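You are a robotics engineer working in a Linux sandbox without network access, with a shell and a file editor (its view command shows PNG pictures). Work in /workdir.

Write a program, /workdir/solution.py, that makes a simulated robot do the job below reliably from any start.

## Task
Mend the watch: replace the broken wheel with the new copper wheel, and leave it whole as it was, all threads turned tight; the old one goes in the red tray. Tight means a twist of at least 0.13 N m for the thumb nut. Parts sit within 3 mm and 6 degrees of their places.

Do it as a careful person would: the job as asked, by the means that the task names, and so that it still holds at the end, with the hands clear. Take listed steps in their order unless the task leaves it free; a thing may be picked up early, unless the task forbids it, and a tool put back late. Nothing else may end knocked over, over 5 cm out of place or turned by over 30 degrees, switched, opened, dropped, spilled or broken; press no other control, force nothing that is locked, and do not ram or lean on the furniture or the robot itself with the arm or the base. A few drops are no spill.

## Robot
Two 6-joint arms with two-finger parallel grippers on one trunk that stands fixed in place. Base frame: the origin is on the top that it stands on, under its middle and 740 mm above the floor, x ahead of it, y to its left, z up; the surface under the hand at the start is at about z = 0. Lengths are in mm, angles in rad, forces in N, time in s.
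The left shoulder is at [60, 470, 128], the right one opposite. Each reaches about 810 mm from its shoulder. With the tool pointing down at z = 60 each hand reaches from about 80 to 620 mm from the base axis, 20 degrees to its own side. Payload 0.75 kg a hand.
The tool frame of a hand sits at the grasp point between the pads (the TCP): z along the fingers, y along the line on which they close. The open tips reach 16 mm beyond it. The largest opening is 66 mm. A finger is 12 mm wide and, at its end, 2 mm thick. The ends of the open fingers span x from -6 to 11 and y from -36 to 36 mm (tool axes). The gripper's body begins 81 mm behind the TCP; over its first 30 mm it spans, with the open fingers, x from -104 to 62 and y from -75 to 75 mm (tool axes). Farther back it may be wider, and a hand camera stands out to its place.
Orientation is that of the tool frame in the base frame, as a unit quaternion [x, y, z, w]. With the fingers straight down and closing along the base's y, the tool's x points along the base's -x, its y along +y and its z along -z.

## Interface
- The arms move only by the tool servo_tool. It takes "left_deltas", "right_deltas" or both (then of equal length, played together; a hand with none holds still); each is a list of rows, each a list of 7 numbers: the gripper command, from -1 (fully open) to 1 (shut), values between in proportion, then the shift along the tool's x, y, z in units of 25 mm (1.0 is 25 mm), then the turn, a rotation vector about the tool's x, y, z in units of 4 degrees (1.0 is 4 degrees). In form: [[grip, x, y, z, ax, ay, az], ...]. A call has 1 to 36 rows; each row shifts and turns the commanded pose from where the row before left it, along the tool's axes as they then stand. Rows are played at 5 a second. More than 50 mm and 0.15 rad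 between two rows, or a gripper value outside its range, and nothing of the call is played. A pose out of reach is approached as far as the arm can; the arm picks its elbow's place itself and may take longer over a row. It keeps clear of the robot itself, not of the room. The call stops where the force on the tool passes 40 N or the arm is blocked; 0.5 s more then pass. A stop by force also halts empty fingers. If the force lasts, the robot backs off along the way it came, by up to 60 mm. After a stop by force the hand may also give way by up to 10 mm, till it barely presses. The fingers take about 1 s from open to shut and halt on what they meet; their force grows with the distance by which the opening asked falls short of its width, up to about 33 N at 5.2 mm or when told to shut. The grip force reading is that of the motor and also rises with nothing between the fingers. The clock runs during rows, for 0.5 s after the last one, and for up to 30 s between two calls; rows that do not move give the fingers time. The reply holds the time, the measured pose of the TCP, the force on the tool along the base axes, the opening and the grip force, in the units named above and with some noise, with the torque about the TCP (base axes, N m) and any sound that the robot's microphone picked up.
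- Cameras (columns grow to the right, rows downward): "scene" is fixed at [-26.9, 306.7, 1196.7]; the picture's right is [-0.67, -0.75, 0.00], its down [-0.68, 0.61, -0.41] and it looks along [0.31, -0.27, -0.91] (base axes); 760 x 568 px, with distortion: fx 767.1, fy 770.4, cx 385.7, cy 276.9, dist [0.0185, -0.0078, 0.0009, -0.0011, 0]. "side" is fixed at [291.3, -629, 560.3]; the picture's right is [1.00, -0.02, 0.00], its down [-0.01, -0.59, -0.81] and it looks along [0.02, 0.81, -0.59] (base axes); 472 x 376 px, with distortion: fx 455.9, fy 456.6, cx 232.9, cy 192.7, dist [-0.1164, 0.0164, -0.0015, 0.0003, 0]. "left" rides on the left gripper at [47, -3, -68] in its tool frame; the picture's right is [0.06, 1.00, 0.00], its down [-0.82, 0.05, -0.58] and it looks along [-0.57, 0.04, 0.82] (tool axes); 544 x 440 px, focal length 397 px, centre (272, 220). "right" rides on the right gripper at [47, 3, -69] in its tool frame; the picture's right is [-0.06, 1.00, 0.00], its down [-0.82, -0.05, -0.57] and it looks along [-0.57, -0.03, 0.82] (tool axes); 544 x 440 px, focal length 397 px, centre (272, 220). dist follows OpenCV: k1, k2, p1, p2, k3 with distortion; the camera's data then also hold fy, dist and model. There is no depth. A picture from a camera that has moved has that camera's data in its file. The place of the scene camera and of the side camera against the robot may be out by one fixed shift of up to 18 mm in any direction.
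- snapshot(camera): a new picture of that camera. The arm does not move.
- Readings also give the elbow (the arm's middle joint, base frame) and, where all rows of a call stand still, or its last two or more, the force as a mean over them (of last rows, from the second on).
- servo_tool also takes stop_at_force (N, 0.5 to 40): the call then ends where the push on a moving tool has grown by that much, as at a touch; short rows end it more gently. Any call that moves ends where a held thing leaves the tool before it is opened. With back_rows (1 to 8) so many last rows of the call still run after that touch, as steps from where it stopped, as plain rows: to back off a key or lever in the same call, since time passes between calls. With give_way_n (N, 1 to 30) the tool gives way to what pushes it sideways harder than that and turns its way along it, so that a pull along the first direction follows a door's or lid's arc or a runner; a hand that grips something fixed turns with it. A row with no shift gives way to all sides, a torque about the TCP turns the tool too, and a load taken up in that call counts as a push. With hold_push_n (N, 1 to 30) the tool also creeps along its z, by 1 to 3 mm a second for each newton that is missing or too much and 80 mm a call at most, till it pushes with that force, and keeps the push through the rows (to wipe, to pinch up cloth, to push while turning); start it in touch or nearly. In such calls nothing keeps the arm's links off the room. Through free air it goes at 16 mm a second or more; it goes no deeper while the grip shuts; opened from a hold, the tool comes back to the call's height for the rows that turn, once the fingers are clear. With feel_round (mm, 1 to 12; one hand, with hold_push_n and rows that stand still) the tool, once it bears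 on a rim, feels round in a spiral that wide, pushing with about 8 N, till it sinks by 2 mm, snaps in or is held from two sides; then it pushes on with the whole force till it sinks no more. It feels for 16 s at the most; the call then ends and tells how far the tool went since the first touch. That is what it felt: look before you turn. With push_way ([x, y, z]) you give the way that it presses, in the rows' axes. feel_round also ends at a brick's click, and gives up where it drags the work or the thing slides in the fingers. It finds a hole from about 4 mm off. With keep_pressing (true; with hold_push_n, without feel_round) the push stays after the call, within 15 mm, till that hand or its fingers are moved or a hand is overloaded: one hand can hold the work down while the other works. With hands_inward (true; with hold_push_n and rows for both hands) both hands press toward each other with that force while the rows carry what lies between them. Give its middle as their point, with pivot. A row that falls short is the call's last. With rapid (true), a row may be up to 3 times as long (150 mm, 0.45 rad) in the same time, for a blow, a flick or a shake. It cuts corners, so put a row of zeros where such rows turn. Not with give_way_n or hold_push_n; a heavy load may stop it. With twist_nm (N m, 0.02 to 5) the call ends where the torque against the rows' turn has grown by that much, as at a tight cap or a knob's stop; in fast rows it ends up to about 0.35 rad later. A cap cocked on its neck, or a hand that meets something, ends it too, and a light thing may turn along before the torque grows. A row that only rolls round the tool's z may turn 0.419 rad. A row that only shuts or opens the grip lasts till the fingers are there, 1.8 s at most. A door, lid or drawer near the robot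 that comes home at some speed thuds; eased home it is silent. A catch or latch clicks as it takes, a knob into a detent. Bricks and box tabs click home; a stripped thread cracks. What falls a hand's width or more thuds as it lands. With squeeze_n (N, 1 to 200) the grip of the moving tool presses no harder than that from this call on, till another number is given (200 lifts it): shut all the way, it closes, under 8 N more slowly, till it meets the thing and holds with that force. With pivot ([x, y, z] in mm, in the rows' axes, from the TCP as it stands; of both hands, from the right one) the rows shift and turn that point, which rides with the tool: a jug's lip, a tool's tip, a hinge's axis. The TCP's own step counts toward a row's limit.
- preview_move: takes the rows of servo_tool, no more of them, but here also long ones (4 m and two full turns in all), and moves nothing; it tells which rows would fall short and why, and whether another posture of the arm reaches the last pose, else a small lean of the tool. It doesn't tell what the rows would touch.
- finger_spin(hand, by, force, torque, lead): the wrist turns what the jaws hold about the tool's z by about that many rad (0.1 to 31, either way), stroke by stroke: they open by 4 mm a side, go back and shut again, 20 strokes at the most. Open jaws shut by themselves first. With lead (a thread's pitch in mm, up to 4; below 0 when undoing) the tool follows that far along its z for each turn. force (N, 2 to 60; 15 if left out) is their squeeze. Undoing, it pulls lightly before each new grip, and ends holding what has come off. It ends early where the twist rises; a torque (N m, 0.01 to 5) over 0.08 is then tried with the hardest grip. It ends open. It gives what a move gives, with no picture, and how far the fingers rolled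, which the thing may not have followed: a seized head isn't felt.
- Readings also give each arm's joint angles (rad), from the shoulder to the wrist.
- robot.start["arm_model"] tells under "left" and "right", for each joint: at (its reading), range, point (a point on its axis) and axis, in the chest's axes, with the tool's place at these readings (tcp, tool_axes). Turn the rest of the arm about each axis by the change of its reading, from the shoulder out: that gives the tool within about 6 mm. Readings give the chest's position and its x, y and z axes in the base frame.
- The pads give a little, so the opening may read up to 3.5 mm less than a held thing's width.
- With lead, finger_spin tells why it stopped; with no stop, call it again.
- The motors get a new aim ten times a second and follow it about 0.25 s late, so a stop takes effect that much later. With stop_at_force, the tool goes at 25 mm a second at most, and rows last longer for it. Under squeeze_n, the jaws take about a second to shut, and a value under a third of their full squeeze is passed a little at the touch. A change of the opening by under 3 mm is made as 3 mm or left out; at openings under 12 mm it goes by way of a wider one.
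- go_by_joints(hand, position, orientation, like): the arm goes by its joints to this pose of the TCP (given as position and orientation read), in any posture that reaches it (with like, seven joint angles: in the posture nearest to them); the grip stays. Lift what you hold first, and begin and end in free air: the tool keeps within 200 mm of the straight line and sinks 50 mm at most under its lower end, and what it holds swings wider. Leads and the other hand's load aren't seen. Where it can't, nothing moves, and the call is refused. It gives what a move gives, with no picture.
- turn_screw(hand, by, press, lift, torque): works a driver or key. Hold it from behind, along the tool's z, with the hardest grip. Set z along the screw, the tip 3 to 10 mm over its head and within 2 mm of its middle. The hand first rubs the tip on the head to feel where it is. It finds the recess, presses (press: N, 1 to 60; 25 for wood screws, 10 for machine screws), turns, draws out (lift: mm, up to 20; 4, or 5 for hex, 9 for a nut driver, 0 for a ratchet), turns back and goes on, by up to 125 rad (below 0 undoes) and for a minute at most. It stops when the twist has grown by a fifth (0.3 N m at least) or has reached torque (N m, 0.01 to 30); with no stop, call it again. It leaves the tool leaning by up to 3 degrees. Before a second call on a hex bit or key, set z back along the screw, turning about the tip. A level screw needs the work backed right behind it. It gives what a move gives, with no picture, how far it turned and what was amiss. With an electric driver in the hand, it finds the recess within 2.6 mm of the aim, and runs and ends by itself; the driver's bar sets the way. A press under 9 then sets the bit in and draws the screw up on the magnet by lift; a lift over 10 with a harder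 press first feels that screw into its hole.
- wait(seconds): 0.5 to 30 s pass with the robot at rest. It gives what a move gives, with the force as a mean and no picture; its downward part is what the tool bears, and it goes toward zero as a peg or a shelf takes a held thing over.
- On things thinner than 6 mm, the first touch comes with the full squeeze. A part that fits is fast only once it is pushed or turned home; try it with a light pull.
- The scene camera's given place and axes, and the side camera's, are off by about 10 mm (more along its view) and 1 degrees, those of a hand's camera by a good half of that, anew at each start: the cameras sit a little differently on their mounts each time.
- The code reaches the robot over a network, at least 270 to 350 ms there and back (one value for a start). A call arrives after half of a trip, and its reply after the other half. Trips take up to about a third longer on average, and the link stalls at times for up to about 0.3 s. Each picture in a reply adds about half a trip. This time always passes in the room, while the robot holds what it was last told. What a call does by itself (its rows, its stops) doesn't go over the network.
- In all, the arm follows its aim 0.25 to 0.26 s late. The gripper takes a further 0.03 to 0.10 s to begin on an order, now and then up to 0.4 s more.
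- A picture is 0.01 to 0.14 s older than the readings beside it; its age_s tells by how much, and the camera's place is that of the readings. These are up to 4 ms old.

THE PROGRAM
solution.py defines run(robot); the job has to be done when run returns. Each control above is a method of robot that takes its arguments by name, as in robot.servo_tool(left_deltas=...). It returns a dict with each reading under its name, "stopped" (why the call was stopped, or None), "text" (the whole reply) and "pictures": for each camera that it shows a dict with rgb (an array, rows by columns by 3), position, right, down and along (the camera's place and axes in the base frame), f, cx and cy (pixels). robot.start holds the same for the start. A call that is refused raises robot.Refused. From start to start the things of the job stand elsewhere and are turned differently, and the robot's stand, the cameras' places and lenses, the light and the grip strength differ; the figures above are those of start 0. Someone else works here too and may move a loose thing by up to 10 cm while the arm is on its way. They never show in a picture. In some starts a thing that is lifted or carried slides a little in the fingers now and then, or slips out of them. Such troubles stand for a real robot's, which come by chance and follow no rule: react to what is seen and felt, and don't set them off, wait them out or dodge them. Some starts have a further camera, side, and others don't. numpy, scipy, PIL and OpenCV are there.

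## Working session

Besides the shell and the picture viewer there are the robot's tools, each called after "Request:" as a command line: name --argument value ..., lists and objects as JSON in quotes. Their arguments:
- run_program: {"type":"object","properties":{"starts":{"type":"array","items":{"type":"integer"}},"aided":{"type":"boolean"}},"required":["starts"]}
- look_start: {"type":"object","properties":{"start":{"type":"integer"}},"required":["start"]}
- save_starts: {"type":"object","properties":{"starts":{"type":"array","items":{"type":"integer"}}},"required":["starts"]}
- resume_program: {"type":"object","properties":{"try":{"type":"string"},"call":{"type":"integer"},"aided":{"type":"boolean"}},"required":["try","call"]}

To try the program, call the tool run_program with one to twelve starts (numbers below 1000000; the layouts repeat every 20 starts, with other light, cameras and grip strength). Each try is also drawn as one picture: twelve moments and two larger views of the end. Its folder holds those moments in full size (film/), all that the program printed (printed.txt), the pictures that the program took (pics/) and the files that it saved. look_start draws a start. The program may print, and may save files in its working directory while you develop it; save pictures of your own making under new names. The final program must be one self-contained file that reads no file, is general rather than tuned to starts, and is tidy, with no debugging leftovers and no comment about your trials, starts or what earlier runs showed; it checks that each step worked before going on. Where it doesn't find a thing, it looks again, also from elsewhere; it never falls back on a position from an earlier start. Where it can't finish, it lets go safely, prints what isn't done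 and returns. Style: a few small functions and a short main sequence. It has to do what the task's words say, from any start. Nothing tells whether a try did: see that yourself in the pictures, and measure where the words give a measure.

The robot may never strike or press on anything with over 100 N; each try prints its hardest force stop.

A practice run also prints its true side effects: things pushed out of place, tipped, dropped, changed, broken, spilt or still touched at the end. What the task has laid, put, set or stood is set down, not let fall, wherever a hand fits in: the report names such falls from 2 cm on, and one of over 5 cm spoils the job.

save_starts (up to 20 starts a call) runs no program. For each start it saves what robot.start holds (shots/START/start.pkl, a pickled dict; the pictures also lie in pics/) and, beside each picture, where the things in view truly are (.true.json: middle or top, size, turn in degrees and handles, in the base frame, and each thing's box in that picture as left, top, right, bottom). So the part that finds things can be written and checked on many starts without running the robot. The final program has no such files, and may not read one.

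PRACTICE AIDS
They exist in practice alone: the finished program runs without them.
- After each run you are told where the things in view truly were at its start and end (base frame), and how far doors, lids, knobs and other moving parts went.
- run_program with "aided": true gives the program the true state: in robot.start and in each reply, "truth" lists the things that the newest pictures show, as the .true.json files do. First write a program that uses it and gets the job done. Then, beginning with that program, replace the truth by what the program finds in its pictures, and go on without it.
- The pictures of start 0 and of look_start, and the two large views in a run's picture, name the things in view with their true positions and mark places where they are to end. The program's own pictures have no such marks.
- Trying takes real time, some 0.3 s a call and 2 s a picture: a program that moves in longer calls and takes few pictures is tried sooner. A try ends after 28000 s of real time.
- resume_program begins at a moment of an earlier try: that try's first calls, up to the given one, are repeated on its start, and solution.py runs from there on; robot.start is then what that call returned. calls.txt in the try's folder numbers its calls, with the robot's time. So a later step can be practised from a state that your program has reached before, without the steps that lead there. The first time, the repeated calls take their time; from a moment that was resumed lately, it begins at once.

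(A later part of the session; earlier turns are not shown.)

```bash
cd /workdir; ls; wc -l src/*.py dev/*.py; cat src/a_geometry.py src/b_pictures.py src/c_shapes.py
```

```text
dev
pics
runs
shots
solution.py
src
start0
v
   73 src/a_geometry.py
  144 src/b_pictures.py
   91 src/c_shapes.py
  227 src/d_arm.py
   71 src/e_parts.py
  193 src/f_bench.py
  300 src/g_job.py
   16 dev/crop.py
   33 dev/ctl.py
    6 dev/ed.py
  132 dev/harness.py
   73 dev/lib.py
   17 dev/mk.py
   29 dev/sheet.py
    9 dev/t1.py
   10 dev/t10.py
   12 dev/t2.py
   11 dev/t3.py
   15 dev/t4.py
   23 dev/t5.py
   16 dev/t6.py
   22 dev/t7.py
   18 dev/t8.py
   10 dev/t9.py
 1551 total
"""Mend the watch: strip it, swap the broken wheel for the copper one, and build it up again.

Places are in the frame of the watch: the origin on the table under its axis, x towards XII, z up.
Lengths are in mm; angles are in degrees, except those of joints and rotation vectors.
"""
from collections import namedtuple
from dataclasses import dataclass
from itertools import chain

import cv2
import numpy as np
from numpy.linalg import inv, norm
from scipy.ndimage import distance_transform_edt, gaussian_filter1d, maximum_filter
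from scipy.spatial.transform import Rotation

# ---------------------------------------------------------------- geometry

UP = np.array([0.0, 0.0, 1.0])
TIP = 16.0


def pose(position=(0, 0, 0), turn=(0, 0, 0)):
    """A 4 x 4 pose from a position and a rotation vector or matrix."""
    out = np.eye(4)
    turn = np.asarray(turn, float)
    out[:3, :3] = turn if turn.ndim == 2 else cv2.Rodrigues(turn)[0]
    out[:3, 3] = position
    return out


def place(frame, points):
    return np.asarray(points, float) @ frame[:3, :3].T + frame[:3, 3]


def gap(a, b):
    """Shift and rotation vector that lead from pose a to pose b, in their common axes."""
    return np.r_[b[:3, 3] - a[:3, 3], Rotation.from_matrix(b[:3, :3] @ a[:3, :3].T).as_rotvec()]


def nudged(frame, step):
    return pose(frame[:3, 3] + step[:3], cv2.Rodrigues(np.asarray(step[3:], float))[0] @ frame[:3, :3])


def raised(frame, height):
    return pose(height * UP) @ frame


def polar(radius, degrees, z=0.0):
    angle = np.radians(degrees)
    return np.stack(np.broadcast_arrays(radius * np.cos(angle), radius * np.sin(angle), z), -1)


def upright(position, degrees=0.0):
    return pose(position, UP * np.radians(degrees))


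def heading(frame):
    return np.degrees(np.arctan2(frame[1, 0], frame[0, 0]))


def wrap(degrees, period=360.0):
    return (degrees + period / 2) % period - period / 2


def pointing_down(tips, degrees):
    """The tool with its axis upright, its fingertips at tips and its camera looking towards degrees."""
    return upright(tips, degrees) @ pose(TIP * UP, np.diag([-1.0, 1.0, -1.0]))


def spread(*sigmas):
    return np.diag(np.hstack(sigmas) ** 2.0)


# ---------------------------------------------------------------- pictures

# Weightings of a picture's log colours.
BRIGHT = np.array([1, 1, 1]) / 3
WARM = np.array([0.7, 0.0, -0.7])
RED = np.array([0.9, -0.7, -0.2])


class View:
    """A picture and the pose of the camera that took it."""

    def __init__(self, picture, camera):
        self.camera = camera
        self.focus = np.array([picture["f"], picture.get("fy", picture["f"])])
        self.middle = np.array([picture["cx"], picture["cy"]]) - 0.5
        self.distortion = picture.get("dist", np.zeros(5))
        self.image = cv2.GaussianBlur(picture["rgb"].astype(np.float32) + 12, (0, 0), 0.6)
        self.blind = np.ones(self.image.shape[:2], np.uint8)
        self.blind[3:-3, 3:-3] = 0

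    def project(self, points):
        local = (np.asarray(points, float) - self.camera[:3, 3]) @ self.camera[:3, :3]
        depth = np.maximum(local[..., 2], 5.0)
        x, y = local[..., 0] / depth, local[..., 1] / depth
        if any(self.distortion):
            k1, k2, p1, p2, k3 = self.distortion
            r2 = np.minimum(x * x + y * y, 1.0)
            scale = 1 + r2 * (k1 + r2 * (k2 + r2 * k3))
            x, y = (x * scale + 2 * p1 * x * y + p2 * (r2 + 2 * x * x),
                    y * scale + 2 * p2 * x * y + p1 * (r2 + 2 * y * y))
        return np.stack([x, y], -1) * self.focus + self.middle

    def sample(self, pixels):
        pixels = np.clip(pixels, -9, 9999).astype(np.float32)
        return cv2.remap(self.image, pixels[..., 0], pixels[..., 1], cv2.INTER_LINEAR, borderMode=cv2.BORDER_REPLICATE)

    def sees(self, pixels):
        rows, columns = self.blind.shape
        return self.blind[np.clip(pixels[..., 1], 0, rows - 1).round().astype(int),
                          np.clip(pixels[..., 0], 0, columns - 1).round().astype(int)] == 0

    def hide(self, points):
        """Leave out the part of the picture that the hull of these points covers."""
        hull = cv2.convexHull(np.clip(self.project(points), -3000, 3000).astype(np.int32))
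        cv2.fillConvexPoly(self.blind, hull, 1)
        cv2.polylines(self.blind, [hull], True, 1, 6)

    def from_above(self, centre, half, step):
        """A level square of points round centre, their log colours, and which of them are in sight."""
        ticks = np.arange(-half, half + step / 2, step)
        points = np.stack(np.broadcast_arrays(ticks[:, None], ticks[None], 0.0), -1) + centre
        pixels = self.project(points)
        return points, np.log(self.sample(pixels)), self.sees(pixels)


def camera_of(picture):
    axes = np.array([picture["right"], picture["down"], picture["along"]]).T
    return pose(picture["position"], Rotation.from_matrix(axes).as_matrix())


def spots(view, rings, centre, half, most=4):
    """The places near centre that best show a pattern of rings, each (inner, outer, colour weighting)."""
    size = max(outer for _, outer, _ in rings)
    step = max(1.0, size / 40)
    points, colours, seen = view.from_above(centre, half + size, step)
    ticks = np.arange(-int(size / step), int(size / step) + 1) * step
    radius, score = np.hypot(ticks[:, None], ticks), 0
    for inner, outer, colour in rings:
        ring = ((radius >= inner) & (radius <= outer)).astype(float)
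        cover = cv2.filter2D(seen * 1.0, -1, ring / ring.sum())
        mean = cv2.filter2D(seen * (colours @ colour), -1, ring / ring.sum()) / np.maximum(cover, 0.01)
        score = score + np.where(cover > 0.4, mean, -9)
    peaks = (score == maximum_filter(score, int(size / step) | 1)) & (score > 0.15)
    peaks &= abs(points - centre).max(-1) <= half
    return points[peaks][np.argsort(-score[peaks])[:most]]


# An edge: its points, its direction there, the way across it, and the colour weighting that rises on that
# way ("line" for a dark line). Where a wall hangs from the edge and faces the eye, its foot is seen instead.
Curve = namedtuple("Curve", "points along across change wall", defaults=[0.0])
Fit = namedtuple("Fit", "pose share count doubt")


def find_edges(view, frame, curve, reach):
    """Search across a curve for its edge. Gives its visible points, their finds, normals and success."""
    facing = ((place(inv(frame), view.camera[:3, 3]) - curve.points) * curve.across).sum(1) > 0
    points = curve.points - curve.wall * facing[:, None] * UP
    at, ahead, outside = (view.project(place(frame, points + 0.1 * way)) for way in (0, curve.along, curve.across))
    normal = (ahead - at)[:, ::-1] * [1, -1]
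    normal *= (np.sign((normal * (outside - at)).sum(1)) / (norm(normal, axis=1) + 1e-12))[:, None]
    steps = np.arange(-reach - 3, reach + 3.01, 0.5)
    profile, line = view.sample(at[:, None] + steps[:, None] * normal[:, None]), isinstance(curve.change, str)
    slopes, strength = (gaussian_filter1d(values, 2, axis=1, order=1 + line)
                        for values in (profile, np.log(profile) @ (4 * BRIGHT if line else 2 * curve.change)))
    here = strength[:, 6:-6] * (strength[:, 6:-6] >= strength[:, 5:-7]) * (strength[:, 6:-6] > strength[:, 7:-5])
    score = np.sqrt(np.clip(here, 0, 0.15 if line else 0.4)) * np.exp(-0.4 * (steps[6:-6] / reach) ** 2)
    row, peak = np.arange(len(at)), score.argmax(1) + 6
    before, top, after = ((slopes[row, peak + side] * slopes[row, peak]).sum(1) for side in (-1, 0, 1))
    offset = steps[peak] + np.clip(0.25 * (after - before) / np.maximum(2 * top - before - after, 1e-9), -1, 1)
    seen = view.sees(at)
    return points[seen], (at + offset[:, None] * normal)[seen], normal[seen], (score.max(1) > 0.1)[seen]


def staged(curves, *reaches):
    return [(curves, reach) for reach in reaches]


def fit(view, stages, guess, doubt, start=None):
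    """Fit a shape's edges to a picture, in stages of (curves, reach of the search in pixels).

    doubt is the covariance of guess, and start is where the search begins. Gives the pose, the
    share of the visible edge points that agree with it, their number, and the doubt that is left.
    """
    step, stiffness = gap(guess, guess if start is None else start), inv(doubt)
    for curves, reach in stages:
        edges = [find_edges(view, nudged(guess, step), curve, reach) for curve in curves]
        points, finds, normals, found = map(np.concatenate, zip(*edges))
        if found.sum() < 6:
            return Fit(guess, 0.0, 0, doubt)

        def misses(trial):
            return ((view.project(place(nudged(guess, trial), points)) - finds) * normals).sum(1)

        miss = misses(step)
        slope = np.array([misses(step + 1e-4 * axis) - miss for axis in np.eye(6)]).T / 1e-4
        for turn in range(5):
            weight = found / (1 + (miss / max(0.4, reach / (2 + 2 * turn))) ** 2)
            left = inv(slope.T @ (slope * weight[:, None]) + stiffness)
            step = step - left @ (slope.T @ (weight * miss) + stiffness @ step)
            miss = misses(step)
    agree = found & (abs(miss) < 1.0)
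    return Fit(nudged(guess, step), agree.mean(), int(agree.sum()), left)


def best(fits, enough=1.0):
    """The best of these fits, or the first of which this share agrees."""
    tried = []
    for found in fits:
        if found.share > enough and found.count > 50:
            return found
        tried.append(found)
    return max(tried, key=lambda found: found.count * found.share)


# ---------------------------------------------------------------- shapes

def circle(radius, z, change, count, wall=0.0, centre=(0, 0, 0)):
    degrees = (np.arange(count) + 0.5) * 360 / count
    return Curve(polar(radius, degrees, z) + centre, polar(1, degrees + 90), polar(1, degrees), change, wall)


def lines(starts, ends, change, count, wall=0.0, across=None):
    """Straight edges; unless told otherwise, the way across them is level and to their right."""
    starts, ends = np.atleast_2d(starts, ends)
    share = (np.arange(count) + 0.5) / count
    points = (starts[:, None] + share[:, None] * (ends - starts)[:, None]).reshape(-1, 3)
    along = np.repeat((ends - starts) / norm(ends - starts, axis=1)[:, None], count, 0)
    return Curve(points, along, np.cross(along, UP) if across is None else np.array(across, float), change, wall)


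def outline(corners, change, count, wall=0.0):
    return lines(corners[:-1], corners[1:], change, count, wall)


def moved(curves, frame):
    turn = frame[:3, :3].T
    return [Curve(place(frame, c.points), c.along @ turn, c.across @ turn, c.change, c.wall) for c in curves]


def merged(curves):
    """One curve from several of the same kind."""
    return Curve(*(np.concatenate([curve[field] for curve in curves]) for field in range(3)), *curves[0][3:])


def cogs(teeth, colour):
    """The toothed edge of a wheel of module 2, with a tooth along x."""
    radius = teeth + np.array([-2.25, 0, 1.8, 1.8, 0, -2.25])
    flanks = np.degrees(np.array([-1.56, -1.32, -0.54, 0.54, 1.32, 1.56]) / radius)
    corners = polar(np.tile(radius, teeth), (np.arange(teeth)[:, None] * 360 / teeth + flanks).ravel(), 4.4)
    return outline(np.r_[corners, corners[:1]], -colour, 1, 4.4)


def hand_shape(colour, neck, widest, half, tip):
    side = np.array([[18, 1.9, 2.5], [neck, 1.9, 2.5], [widest, half, 2.5], [tip, 0, 2.5]])
    return [circle(9, 9.7, -colour, 60, 9.7), outline(np.r_[side * [1, -1, 1], side[-2::-1]], -colour, 10, 2.3)]


def tray_shape():
    starts = np.array([[50, -30, 20], [40, 40, 20], [-50, 30, 20], [-40, -40, 20.0]])
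    return [lines(starts, starts * [[1, -1, 1], [-1, 1, 1], [1, -1, 1], [-1, 1, 1]], -RED, 30, 20)]


def finger_corners(opening, side):
    """Tip corners (near, far, outer) and two points up the finger (far inner, near outer), from the tips."""
    corners = np.array([[8.2, 0, 0], [-1.6, 0, 0], [8.2, 2, 0], [-17.9, 4.55, -45], [16.4, 19.3, -40]])
    return (corners + [0, opening / 2, 0]) * [1, side, 1]


def finger_edges(opening):
    curves = []
    for side in (1, -1):
        near, far, outer, far_up, outer_up = finger_corners(opening, side)
        curves += [lines(near + 0.12 * (far - near), far + 0.12 * (near - far), BRIGHT, 14, across=(0, -side, 0)),
                   lines(far + 0.05 * (far_up - far), far_up, BRIGHT, 25, across=(0, -side, 0)),
                   lines(outer + 0.05 * (outer_up - outer), outer_up, BRIGHT, 25, across=(1, side, 0))]
    return curves


def finger_hull(opening, side):
    near, far, outer, far_up, outer_up = finger_corners(opening, side)
    return np.array([near, far, outer, far + 1.4 * (far_up - far), outer + 1.4 * (outer_up - outer)]) + TIP * UP


def dial_stages(z):
    """The stages that fit the dial with its face at this height: rims and hours, then all its print."""
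    def ticks(degrees, inner, outer, count):
        return lines(polar(inner, degrees, z), polar(outer, degrees, z), "line", count)

    rims = [circle(86, z, WARM - BRIGHT, 180), circle(40, z, BRIGHT - WARM, 90)]
    hours = ticks(np.arange(30, 360, 30), 74, 78.5, 5)
    marks = [outline(np.array([[64.6, -7, z], [81.7, 0, z], [64.6, 7, z], [64.6, -7, z]]), -RED, 12)]
    fine = [merged([circle(42, z, "line", 90), circle(60, z, "line", 150), circle(83, z, "line", 120),
                    ticks(np.arange(0, 360, 6), 79.8, 81.5, 2), hours])]
    return staged(rims + marks + [hours], 20, 12, 6) + staged(fine + marks, 3, 2, 1.5)


STUDS = (60, 180, -60)
CASE = [circle(88.75, 30, -WARM, 120), circle(84.8, 11.55, WARM, 160),
        merged([circle(6.5, 31.35, -WARM, 30, 19.8, polar(72, stud)) for stud in STUDS]),
        merged([circle(3, 31.35, WARM, 14, 0, polar(72, stud)) for stud in STUDS])]
CENTRE_WHEEL = moved([cogs(24, WARM), merged([circle(3.7, 4.4, WARM, 16, 0, polar(14.7, 14.8 + 60 * hole))
                                              for hole in range(6)])], pose(11.8 * UP))
WATCH_RINGS = [(12, 35, -BRIGHT / 2), (46, 82, BRIGHT), (92, 104, -BRIGHT / 2)]
```

```bash
cd /workdir; cat src/d_arm.py src/e_parts.py
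```

```text
# ---------------------------------------------------------------- arms

class Trouble(Exception):
    """A step did not work."""


JOINTS = [0, 1, 3, 4, 5, 6]
LEVERS = np.array([500, 500, 400, 200, 200, 100.0])
ROLL = 2.95
REACH = 560
OPEN = 66


class Arm:
    """One arm, steered in the frame of the watch.

    The joints' readings are off, so every sight of the watch refits their offsets and the arm's
    place. The joints also sag and stick, so fine moves lead them by as much, which is refitted too.
    """

    def __init__(self, robot, side):
        self.robot, self.side = robot, side
        model, chest = robot.start["arm_model"][side], np.array(robot.start["chest position"])
        self.signs = np.ones(6) if side == "left" else np.array([-1, 1, 1, -1, 1, -1])
        self.zero = np.array(model["at"])[JOINTS] * self.signs
        self.pivots = np.array(model["point"])[JOINTS] + chest
        self.axes = np.array(model["axis"])[JOINTS] * self.signs[:, None]
        self.axes /= norm(self.axes, axis=1)[:, None]
        self.tool_at_zero = pose(model["tcp"] + chest, Rotation.from_matrix(np.transpose(model["tool_axes"])).as_matrix())
        self.home = pointing_down(self.pivots[0] * [1, 1, 0] + [260, 0, 190], 0)
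        self.sag = np.array([0, 15, 7.5, 0, 0, 0]) * 1e-3
        self.friction = np.array([3, 12.5, 7.5, 3.2, 4.5, 4]) * 1e-3
        self.base, self.offsets = np.eye(4), np.zeros(6)
        self.doubt = spread([0.035] * 6, 20, 20, 2, 0.003, 0.003, 0.05, [0.008] * 3)
        self.load, self.held, self.width = None, None, OPEN
        self.note(robot.start)
        self.command, self.anchored = self.reading, False
        self.mount = inv(self.reading) @ camera_of(robot.start["pictures"][side])

    # -- kinematics

    def forward(self, joints, slopes=False):
        frame, axes, pivots = np.eye(4), [], []
        for axis, pivot, angle in zip(self.axes, self.pivots, joints - self.zero):
            axes.append(frame[:3, :3] @ axis)
            pivots.append(place(frame, pivot))
            turn = cv2.Rodrigues(axis * angle)[0]
            frame = frame @ pose(pivot - turn @ pivot, turn)
        frame = frame @ self.tool_at_zero
        return (frame, np.hstack([np.cross(axes, frame[:3, 3] - pivots), axes]).T) if slopes else frame

    def inverse(self, goal, joints):
        for _ in range(40):
            frame, slopes = self.forward(joints, True)
            step = np.linalg.solve(slopes, gap(frame, goal))
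            joints = joints + step * min(1.0, 0.3 / (abs(step).max() + 1e-12))
            joints[2] = max(joints[2], 0.02)
            if abs(step).max() < 1e-6:
                break
        return joints

    def joints_for(self, tool):
        """The readings at which the tool truly has this pose."""
        return self.inverse(inv(self.base) @ tool, self.joints + self.offsets) - self.offsets

    @property
    def tool(self):
        return self.base @ self.forward(self.joints + self.offsets)

    @property
    def tips(self):
        return place(self.tool, TIP * UP)

    @property
    def shoulder(self):
        return place(self.base, self.pivots[0]) * [1, 1, 0]

    def reach(self, points):
        return norm((points - self.shoulder)[..., :2], axis=-1)

    # -- readings and pictures

    def note(self, reply):
        """Take the readings; the tool's pose sharpens those of the joints."""
        self.reply, self.opening = reply, reply[self.side + "_opening"]
        self.reading = pose(reply[self.side + "_position"], Rotation.from_quat(reply[self.side + "_orientation"]).as_matrix())
        coarse = np.array(reply[self.side + "_joint angles"])[JOINTS] * self.signs
        frame, slopes = self.forward(coarse, True)
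        weight = np.array([15, 15, 15, 1500, 1500, 1500.0])
        self.joints = coarse + np.linalg.lstsq(np.vstack([slopes * weight[:, None], 1500 * np.eye(6)]),
                                               np.r_[gap(frame, self.reading) * weight, np.zeros(6)], rcond=None)[0]

    def look(self):
        view = View(self.robot.snapshot(camera=self.side)["pictures"][self.side], self.tool @ self.mount)
        for side in (1, -1):
            view.hide(place(self.tool, finger_hull(self.opening, side)))
        return view

    def find_mount(self):
        """Fix where the camera sits on the hand from the outline of the open fingers."""
        view = View(self.robot.snapshot(camera=self.side)["pictures"][self.side], self.mount)
        stages = staged(finger_edges(self.opening), 20, 12, 6, 3, 2)
        tips = best(fit(view, stages, pose((x, y, TIP + z)), spread([4] * 3, [0.007] * 3))
                    for x in (-7, 0, 7) for y in (-7, 0, 7) for z in (-8, 0, 8))
        if tips.share < 0.7:
            raise Trouble(f"the {self.side} camera does not show the fingers")
        self.mount = pose(TIP * UP) @ inv(tips.pose) @ self.mount

    def corrected(self, change):
        """Joint offsets, base and camera mount after this change of them."""
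        about_tips = pose(TIP * UP, change[12:]) @ pose(-TIP * UP)
        return self.offsets + change[:6], pose(change[6:9], change[9:12]) @ self.base, about_tips @ self.mount

    def sight(self, view, stages, share, starts):
        """Find this share of the watch's edges in a view, and correct the arm by them (a Kalman filter)."""
        def apparent(change):
            offsets, base, mount = self.corrected(change)
            return gap(np.eye(4), view.camera @ inv(base @ self.forward(self.joints + offsets) @ mount))

        doubt = self.doubt + spread([0.001] * 6, 0.5, 0.5, 0.1, 0, 0, 0.002, [0] * 3)
        slope = np.array([apparent(1e-5 * axis) for axis in np.eye(15)]).T / 1e-5
        expected = slope @ doubt @ slope.T
        seen = best((fit(view, stages, np.eye(4), expected, start) for start in starts), share + 0.15)
        if seen.count < 50 or seen.share < share:
            return False
        gain, change = doubt @ slope.T @ inv(expected), np.zeros(15)
        self.doubt = doubt - gain @ (expected - seen.doubt) @ gain.T
        for _ in range(3):
            change += gain @ (gap(np.eye(4), seen.pose) - apparent(change))
        self.offsets, self.base, self.mount = self.corrected(change)
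        view.camera = self.tool @ self.mount
        return True

    # -- motion

    def play(self, commands, **options):
        """Send the commanded pose through these poses, one a row. Tells whether it ran to the end."""
        for first in range(0, len(commands), 36):
            rows = []
            for goal in commands[first:first + 36]:
                step = gap(np.eye(4), inv(self.command) @ goal)
                rows.append(np.r_[1 - 2 * self.width / OPEN, step[:3] / 25, np.degrees(step[3:]) / 4].round(7).tolist())
                self.command = goal
            self.note(self.robot.servo_tool(**{self.side + "_deltas": rows}, **options))
            stopped = self.reply["stopped"] or ""
            if stopped:
                self.command, self.anchored = self.forward(self.joints), False
            if self.load and ("left the tool" in stopped or self.opening < self.load.width - 5):
                part, self.load = self.load, None
                fallen = self.tool @ self.held
                part.pose = upright(fallen[:3, 3] * [1, 1, 0], heading(fallen))
                raise Trouble(f"the {part.name} slipped out of the fingers")
            if stopped and "twist_nm" not in options:
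                raise Trouble(f"the {self.side} arm was stopped: {stopped}")
            if stopped:
                return False
        return True

    def anchor(self):
        """Give the arm a known commanded pose where it is. It has none at the start and after a stop."""
        self.command, self.anchored = self.forward(self.joints - self.sag), True
        self.note(self.robot.go_by_joints(hand=self.side, position=self.command[:3, 3].tolist(),
                                          orientation=Rotation.from_matrix(self.command[:3, :3]).as_quat().tolist(),
                                          like=self.reply[self.side + "_joint angles"]))

    def go(self, tool, stride=20.0):
        """Move straight to a pose, give or take some millimetres, rolling the way the wrist allows."""
        first, last = self.inverse(self.command, self.joints), self.joints_for(tool) - self.sag
        unrolled = first[5] + last[0] - first[0]
        roll = np.clip(wrap(last[5], 2 * np.pi), -ROLL, ROLL) - unrolled
        start, step = self.command, gap(self.command, self.forward(np.r_[last[:5], unrolled]))
        rows = int(max(norm(step[:3]) / stride, (norm(step[3:]) + abs(roll)) / 0.13)) + 1
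        commands, joints = [], first
        for share in np.linspace(0, 1, rows + 1)[1:]:
            joints = self.inverse(nudged(start, step * share), joints)
            commands.append(self.forward(joints + [0, 0, 0, 0, 0, share * roll]))
        self.play(commands + commands[-1:])

    def rise(self, height):
        if self.tips[2] < height - 8:
            self.go(raised(self.tool, height - self.tips[2]))
        if not self.anchored:
            self.anchor()

    def travel(self, tool, height):
        """Go up to this height of the fingertips, across, and down to a pose."""
        drop = height - place(tool, TIP * UP)[2]
        if norm(gap(self.tool, tool)[:2]) > 12 or norm(gap(self.tool, tool)[3:]) > 0.3:
            self.rise(height)
            if drop > 0:
                self.go(raised(tool, drop), 30)
        self.go(tool, 30)

    def glide(self, tool, free=True):
        """Move straight and gently, leading each joint by its friction. Moves in free air refit the lead."""
        start, first, goal = self.tool, self.joints, self.joints_for(tool)
        step = gap(start, tool)
        way = np.sign(goal - first) * (abs(goal - first) * LEVERS > 0.2)
        before, lead = self.inverse(self.command, first), way * self.friction
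        aims = [before + share * (first + 0.75 * lead - self.sag - before) for share in (0.7, 1)]
        for share in np.sin(np.linspace(0, np.pi / 2, 7 + int(norm(step[:3]) / 6))[1:]):
            aims.append(self.joints_for(nudged(start, step * share)) + min(1, 0.75 + share / 2) * lead - self.sag)
        self.play([self.forward(aim) for aim in aims + [aims[-1], goal - self.sag]])
        if free:
            miss = abs(way) * np.clip(self.joints - goal, -0.012, 0.012)
            self.sag = self.sag + 0.25 * miss
            self.friction = np.maximum(self.friction - 0.25 * way * miss, 0.001)

    def settle(self, tool, level, upward, span=0):
        """Glide till the tool is within these tolerances, also at span from its axis."""
        for tries in range(7):
            miss = gap(self.tool, tool)
            high = abs(miss[2]) > upward
            if np.hypot(norm(miss[:2]), span * miss[5]) < level * (1 + tries / 10) and not high:
                break
            self.glide(tool if high else raised(tool, -miss[2]))

    def roll(self, to, width, stride=0.41, shift=0.0, **options):
        """Set the fingers, shift upwards, and roll the wrist joint alone to this angle (rising undoes a nut)."""
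        self.width = width
        turn, start = to - self.inverse(self.command, self.joints)[5], raised(self.command, shift)
        angles = np.linspace(0, turn, int(abs(turn) / stride) + 2)
        return self.play([self.command] + [start @ pose(turn=-UP * angle) for angle in angles], **options)

    def set_fingers(self, width, **options):
        self.width = min(width, OPEN)
        self.play([self.command], **options)


# ---------------------------------------------------------------- parts

@dataclass(eq=False)
class Part:
    """A loose thing. Its own frame lies at the middle of its foot."""

    name: str
    stages: list                # how to fit its edges
    rings: list                 # how to spot it
    radius: float
    height: float
    period: float               # it looks the same after this turn
    width: float = 0            # between the shut fingers
    handle: tuple = (0, 0, 3)   # where the fingertips go
    seat: np.ndarray = None     # its place in the watch
    depth: float = 0            # how far above the seat it comes free
    facing: float = 0           # where the hand's camera looks when the part is gripped at its seat
    pose: np.ndarray = None

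    def at(self, frame, within=3):
        return norm(gap(self.pose, frame)[:3]) < within

    def turned(self, frame, degrees):
        """The pose that looks the same as frame and heads most nearly this way."""
        return frame @ upright((0, 0, 0), self.period * round(wrap(degrees - heading(frame)) / self.period))


def small_part(name, curves, colour, body, *sizes, **details):
    """A part that is spotted as a patch of colour with a radius of body."""
    rings = [(0, 0.85 * body, colour), (body + 6, body + 12, -colour)]
    return Part(name, staged(curves, 14, 8, 4, 3), rings, *sizes, **details)


def wheel(name, colour, **details):
    return small_part(name, [cogs(20, colour)], colour, 20, 22, 9, 18, width=13, handle=(0, 0, 8),
                      seat=upright(polar(44, 105, 11.8), 6), depth=17, facing=-75, **details)


def watch_parts():
    """The cap, the minute hand, the hour hand, the three nuts and the dial."""
    cap = small_part("cap", [circle(7.85, 8.9, -WARM, 80, 8.9)], WARM, 8, 8, 12, 1, width=14.8,
                     seat=upright(62 * UP), depth=6)
    minute = small_part("minute hand", hand_shape(-WARM, 47, 50.5, 4.8, 58.7), -WARM, 9, 50, 10, 360, width=17.5,
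                        seat=upright(51 * UP), depth=17)
    hour = small_part("hour hand", hand_shape(-BRIGHT, 27.4, 33.1, 7.3, 45.3), -BRIGHT, 9, 40, 10, 360, width=17.5,
                      seat=upright(41 * UP, -120), depth=27, facing=-90)
    nuts = [small_part("thumb nut", [circle(10.1, 10.2, -WARM, 100, 10.2)], WARM, 10, 11, 10, 1, width=19.5,
                       seat=upright(polar(72, stud, 40)), depth=10, facing=stud) for stud in STUDS]
    dial = Part("dial", dial_stages(8), [(46, 82, 2 * WARM + BRIGHT), (92, 104, -2 * WARM - BRIGHT)], 86, 8, 360,
                width=44.6, handle=(0, 63, 2.5), seat=upright(32 * UP), depth=18)
    return [cap, minute, hour, *nuts, dial]


def find(view, part, others=(), half=60):
    """Fit a part in a view: where it is thought to be, or else within half of there. Notes where it is."""
    def trial(guess, depth):
        found = fit(view, part.stages, guess, spread(5, 5, depth, 0.015, 0.015, 0.15))
        stray = abs(found.pose[2, 3] - guess[2, 3]) > 3 * depth or any(other.at(found.pose, 8) for other in others)
        return found._replace(share=0.0) if stray or found.count < 35 else found

    found = trial(part.pose, 3)
    if found.share < 0.65:
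        middle = part.height / 2 * UP
        turns = heading(part.pose) + np.arange(0, part.period, 15 if part.period > 90 else 6)
        found = best([found] + [trial(upright(spot - middle, turn), 4)
                                for spot in spots(view, part.rings, part.pose[:3, 3] + middle, half, 3) for turn in turns])
    if found.share > 0.45:
        part.pose = found.pose
    return found.share > 0.45
```

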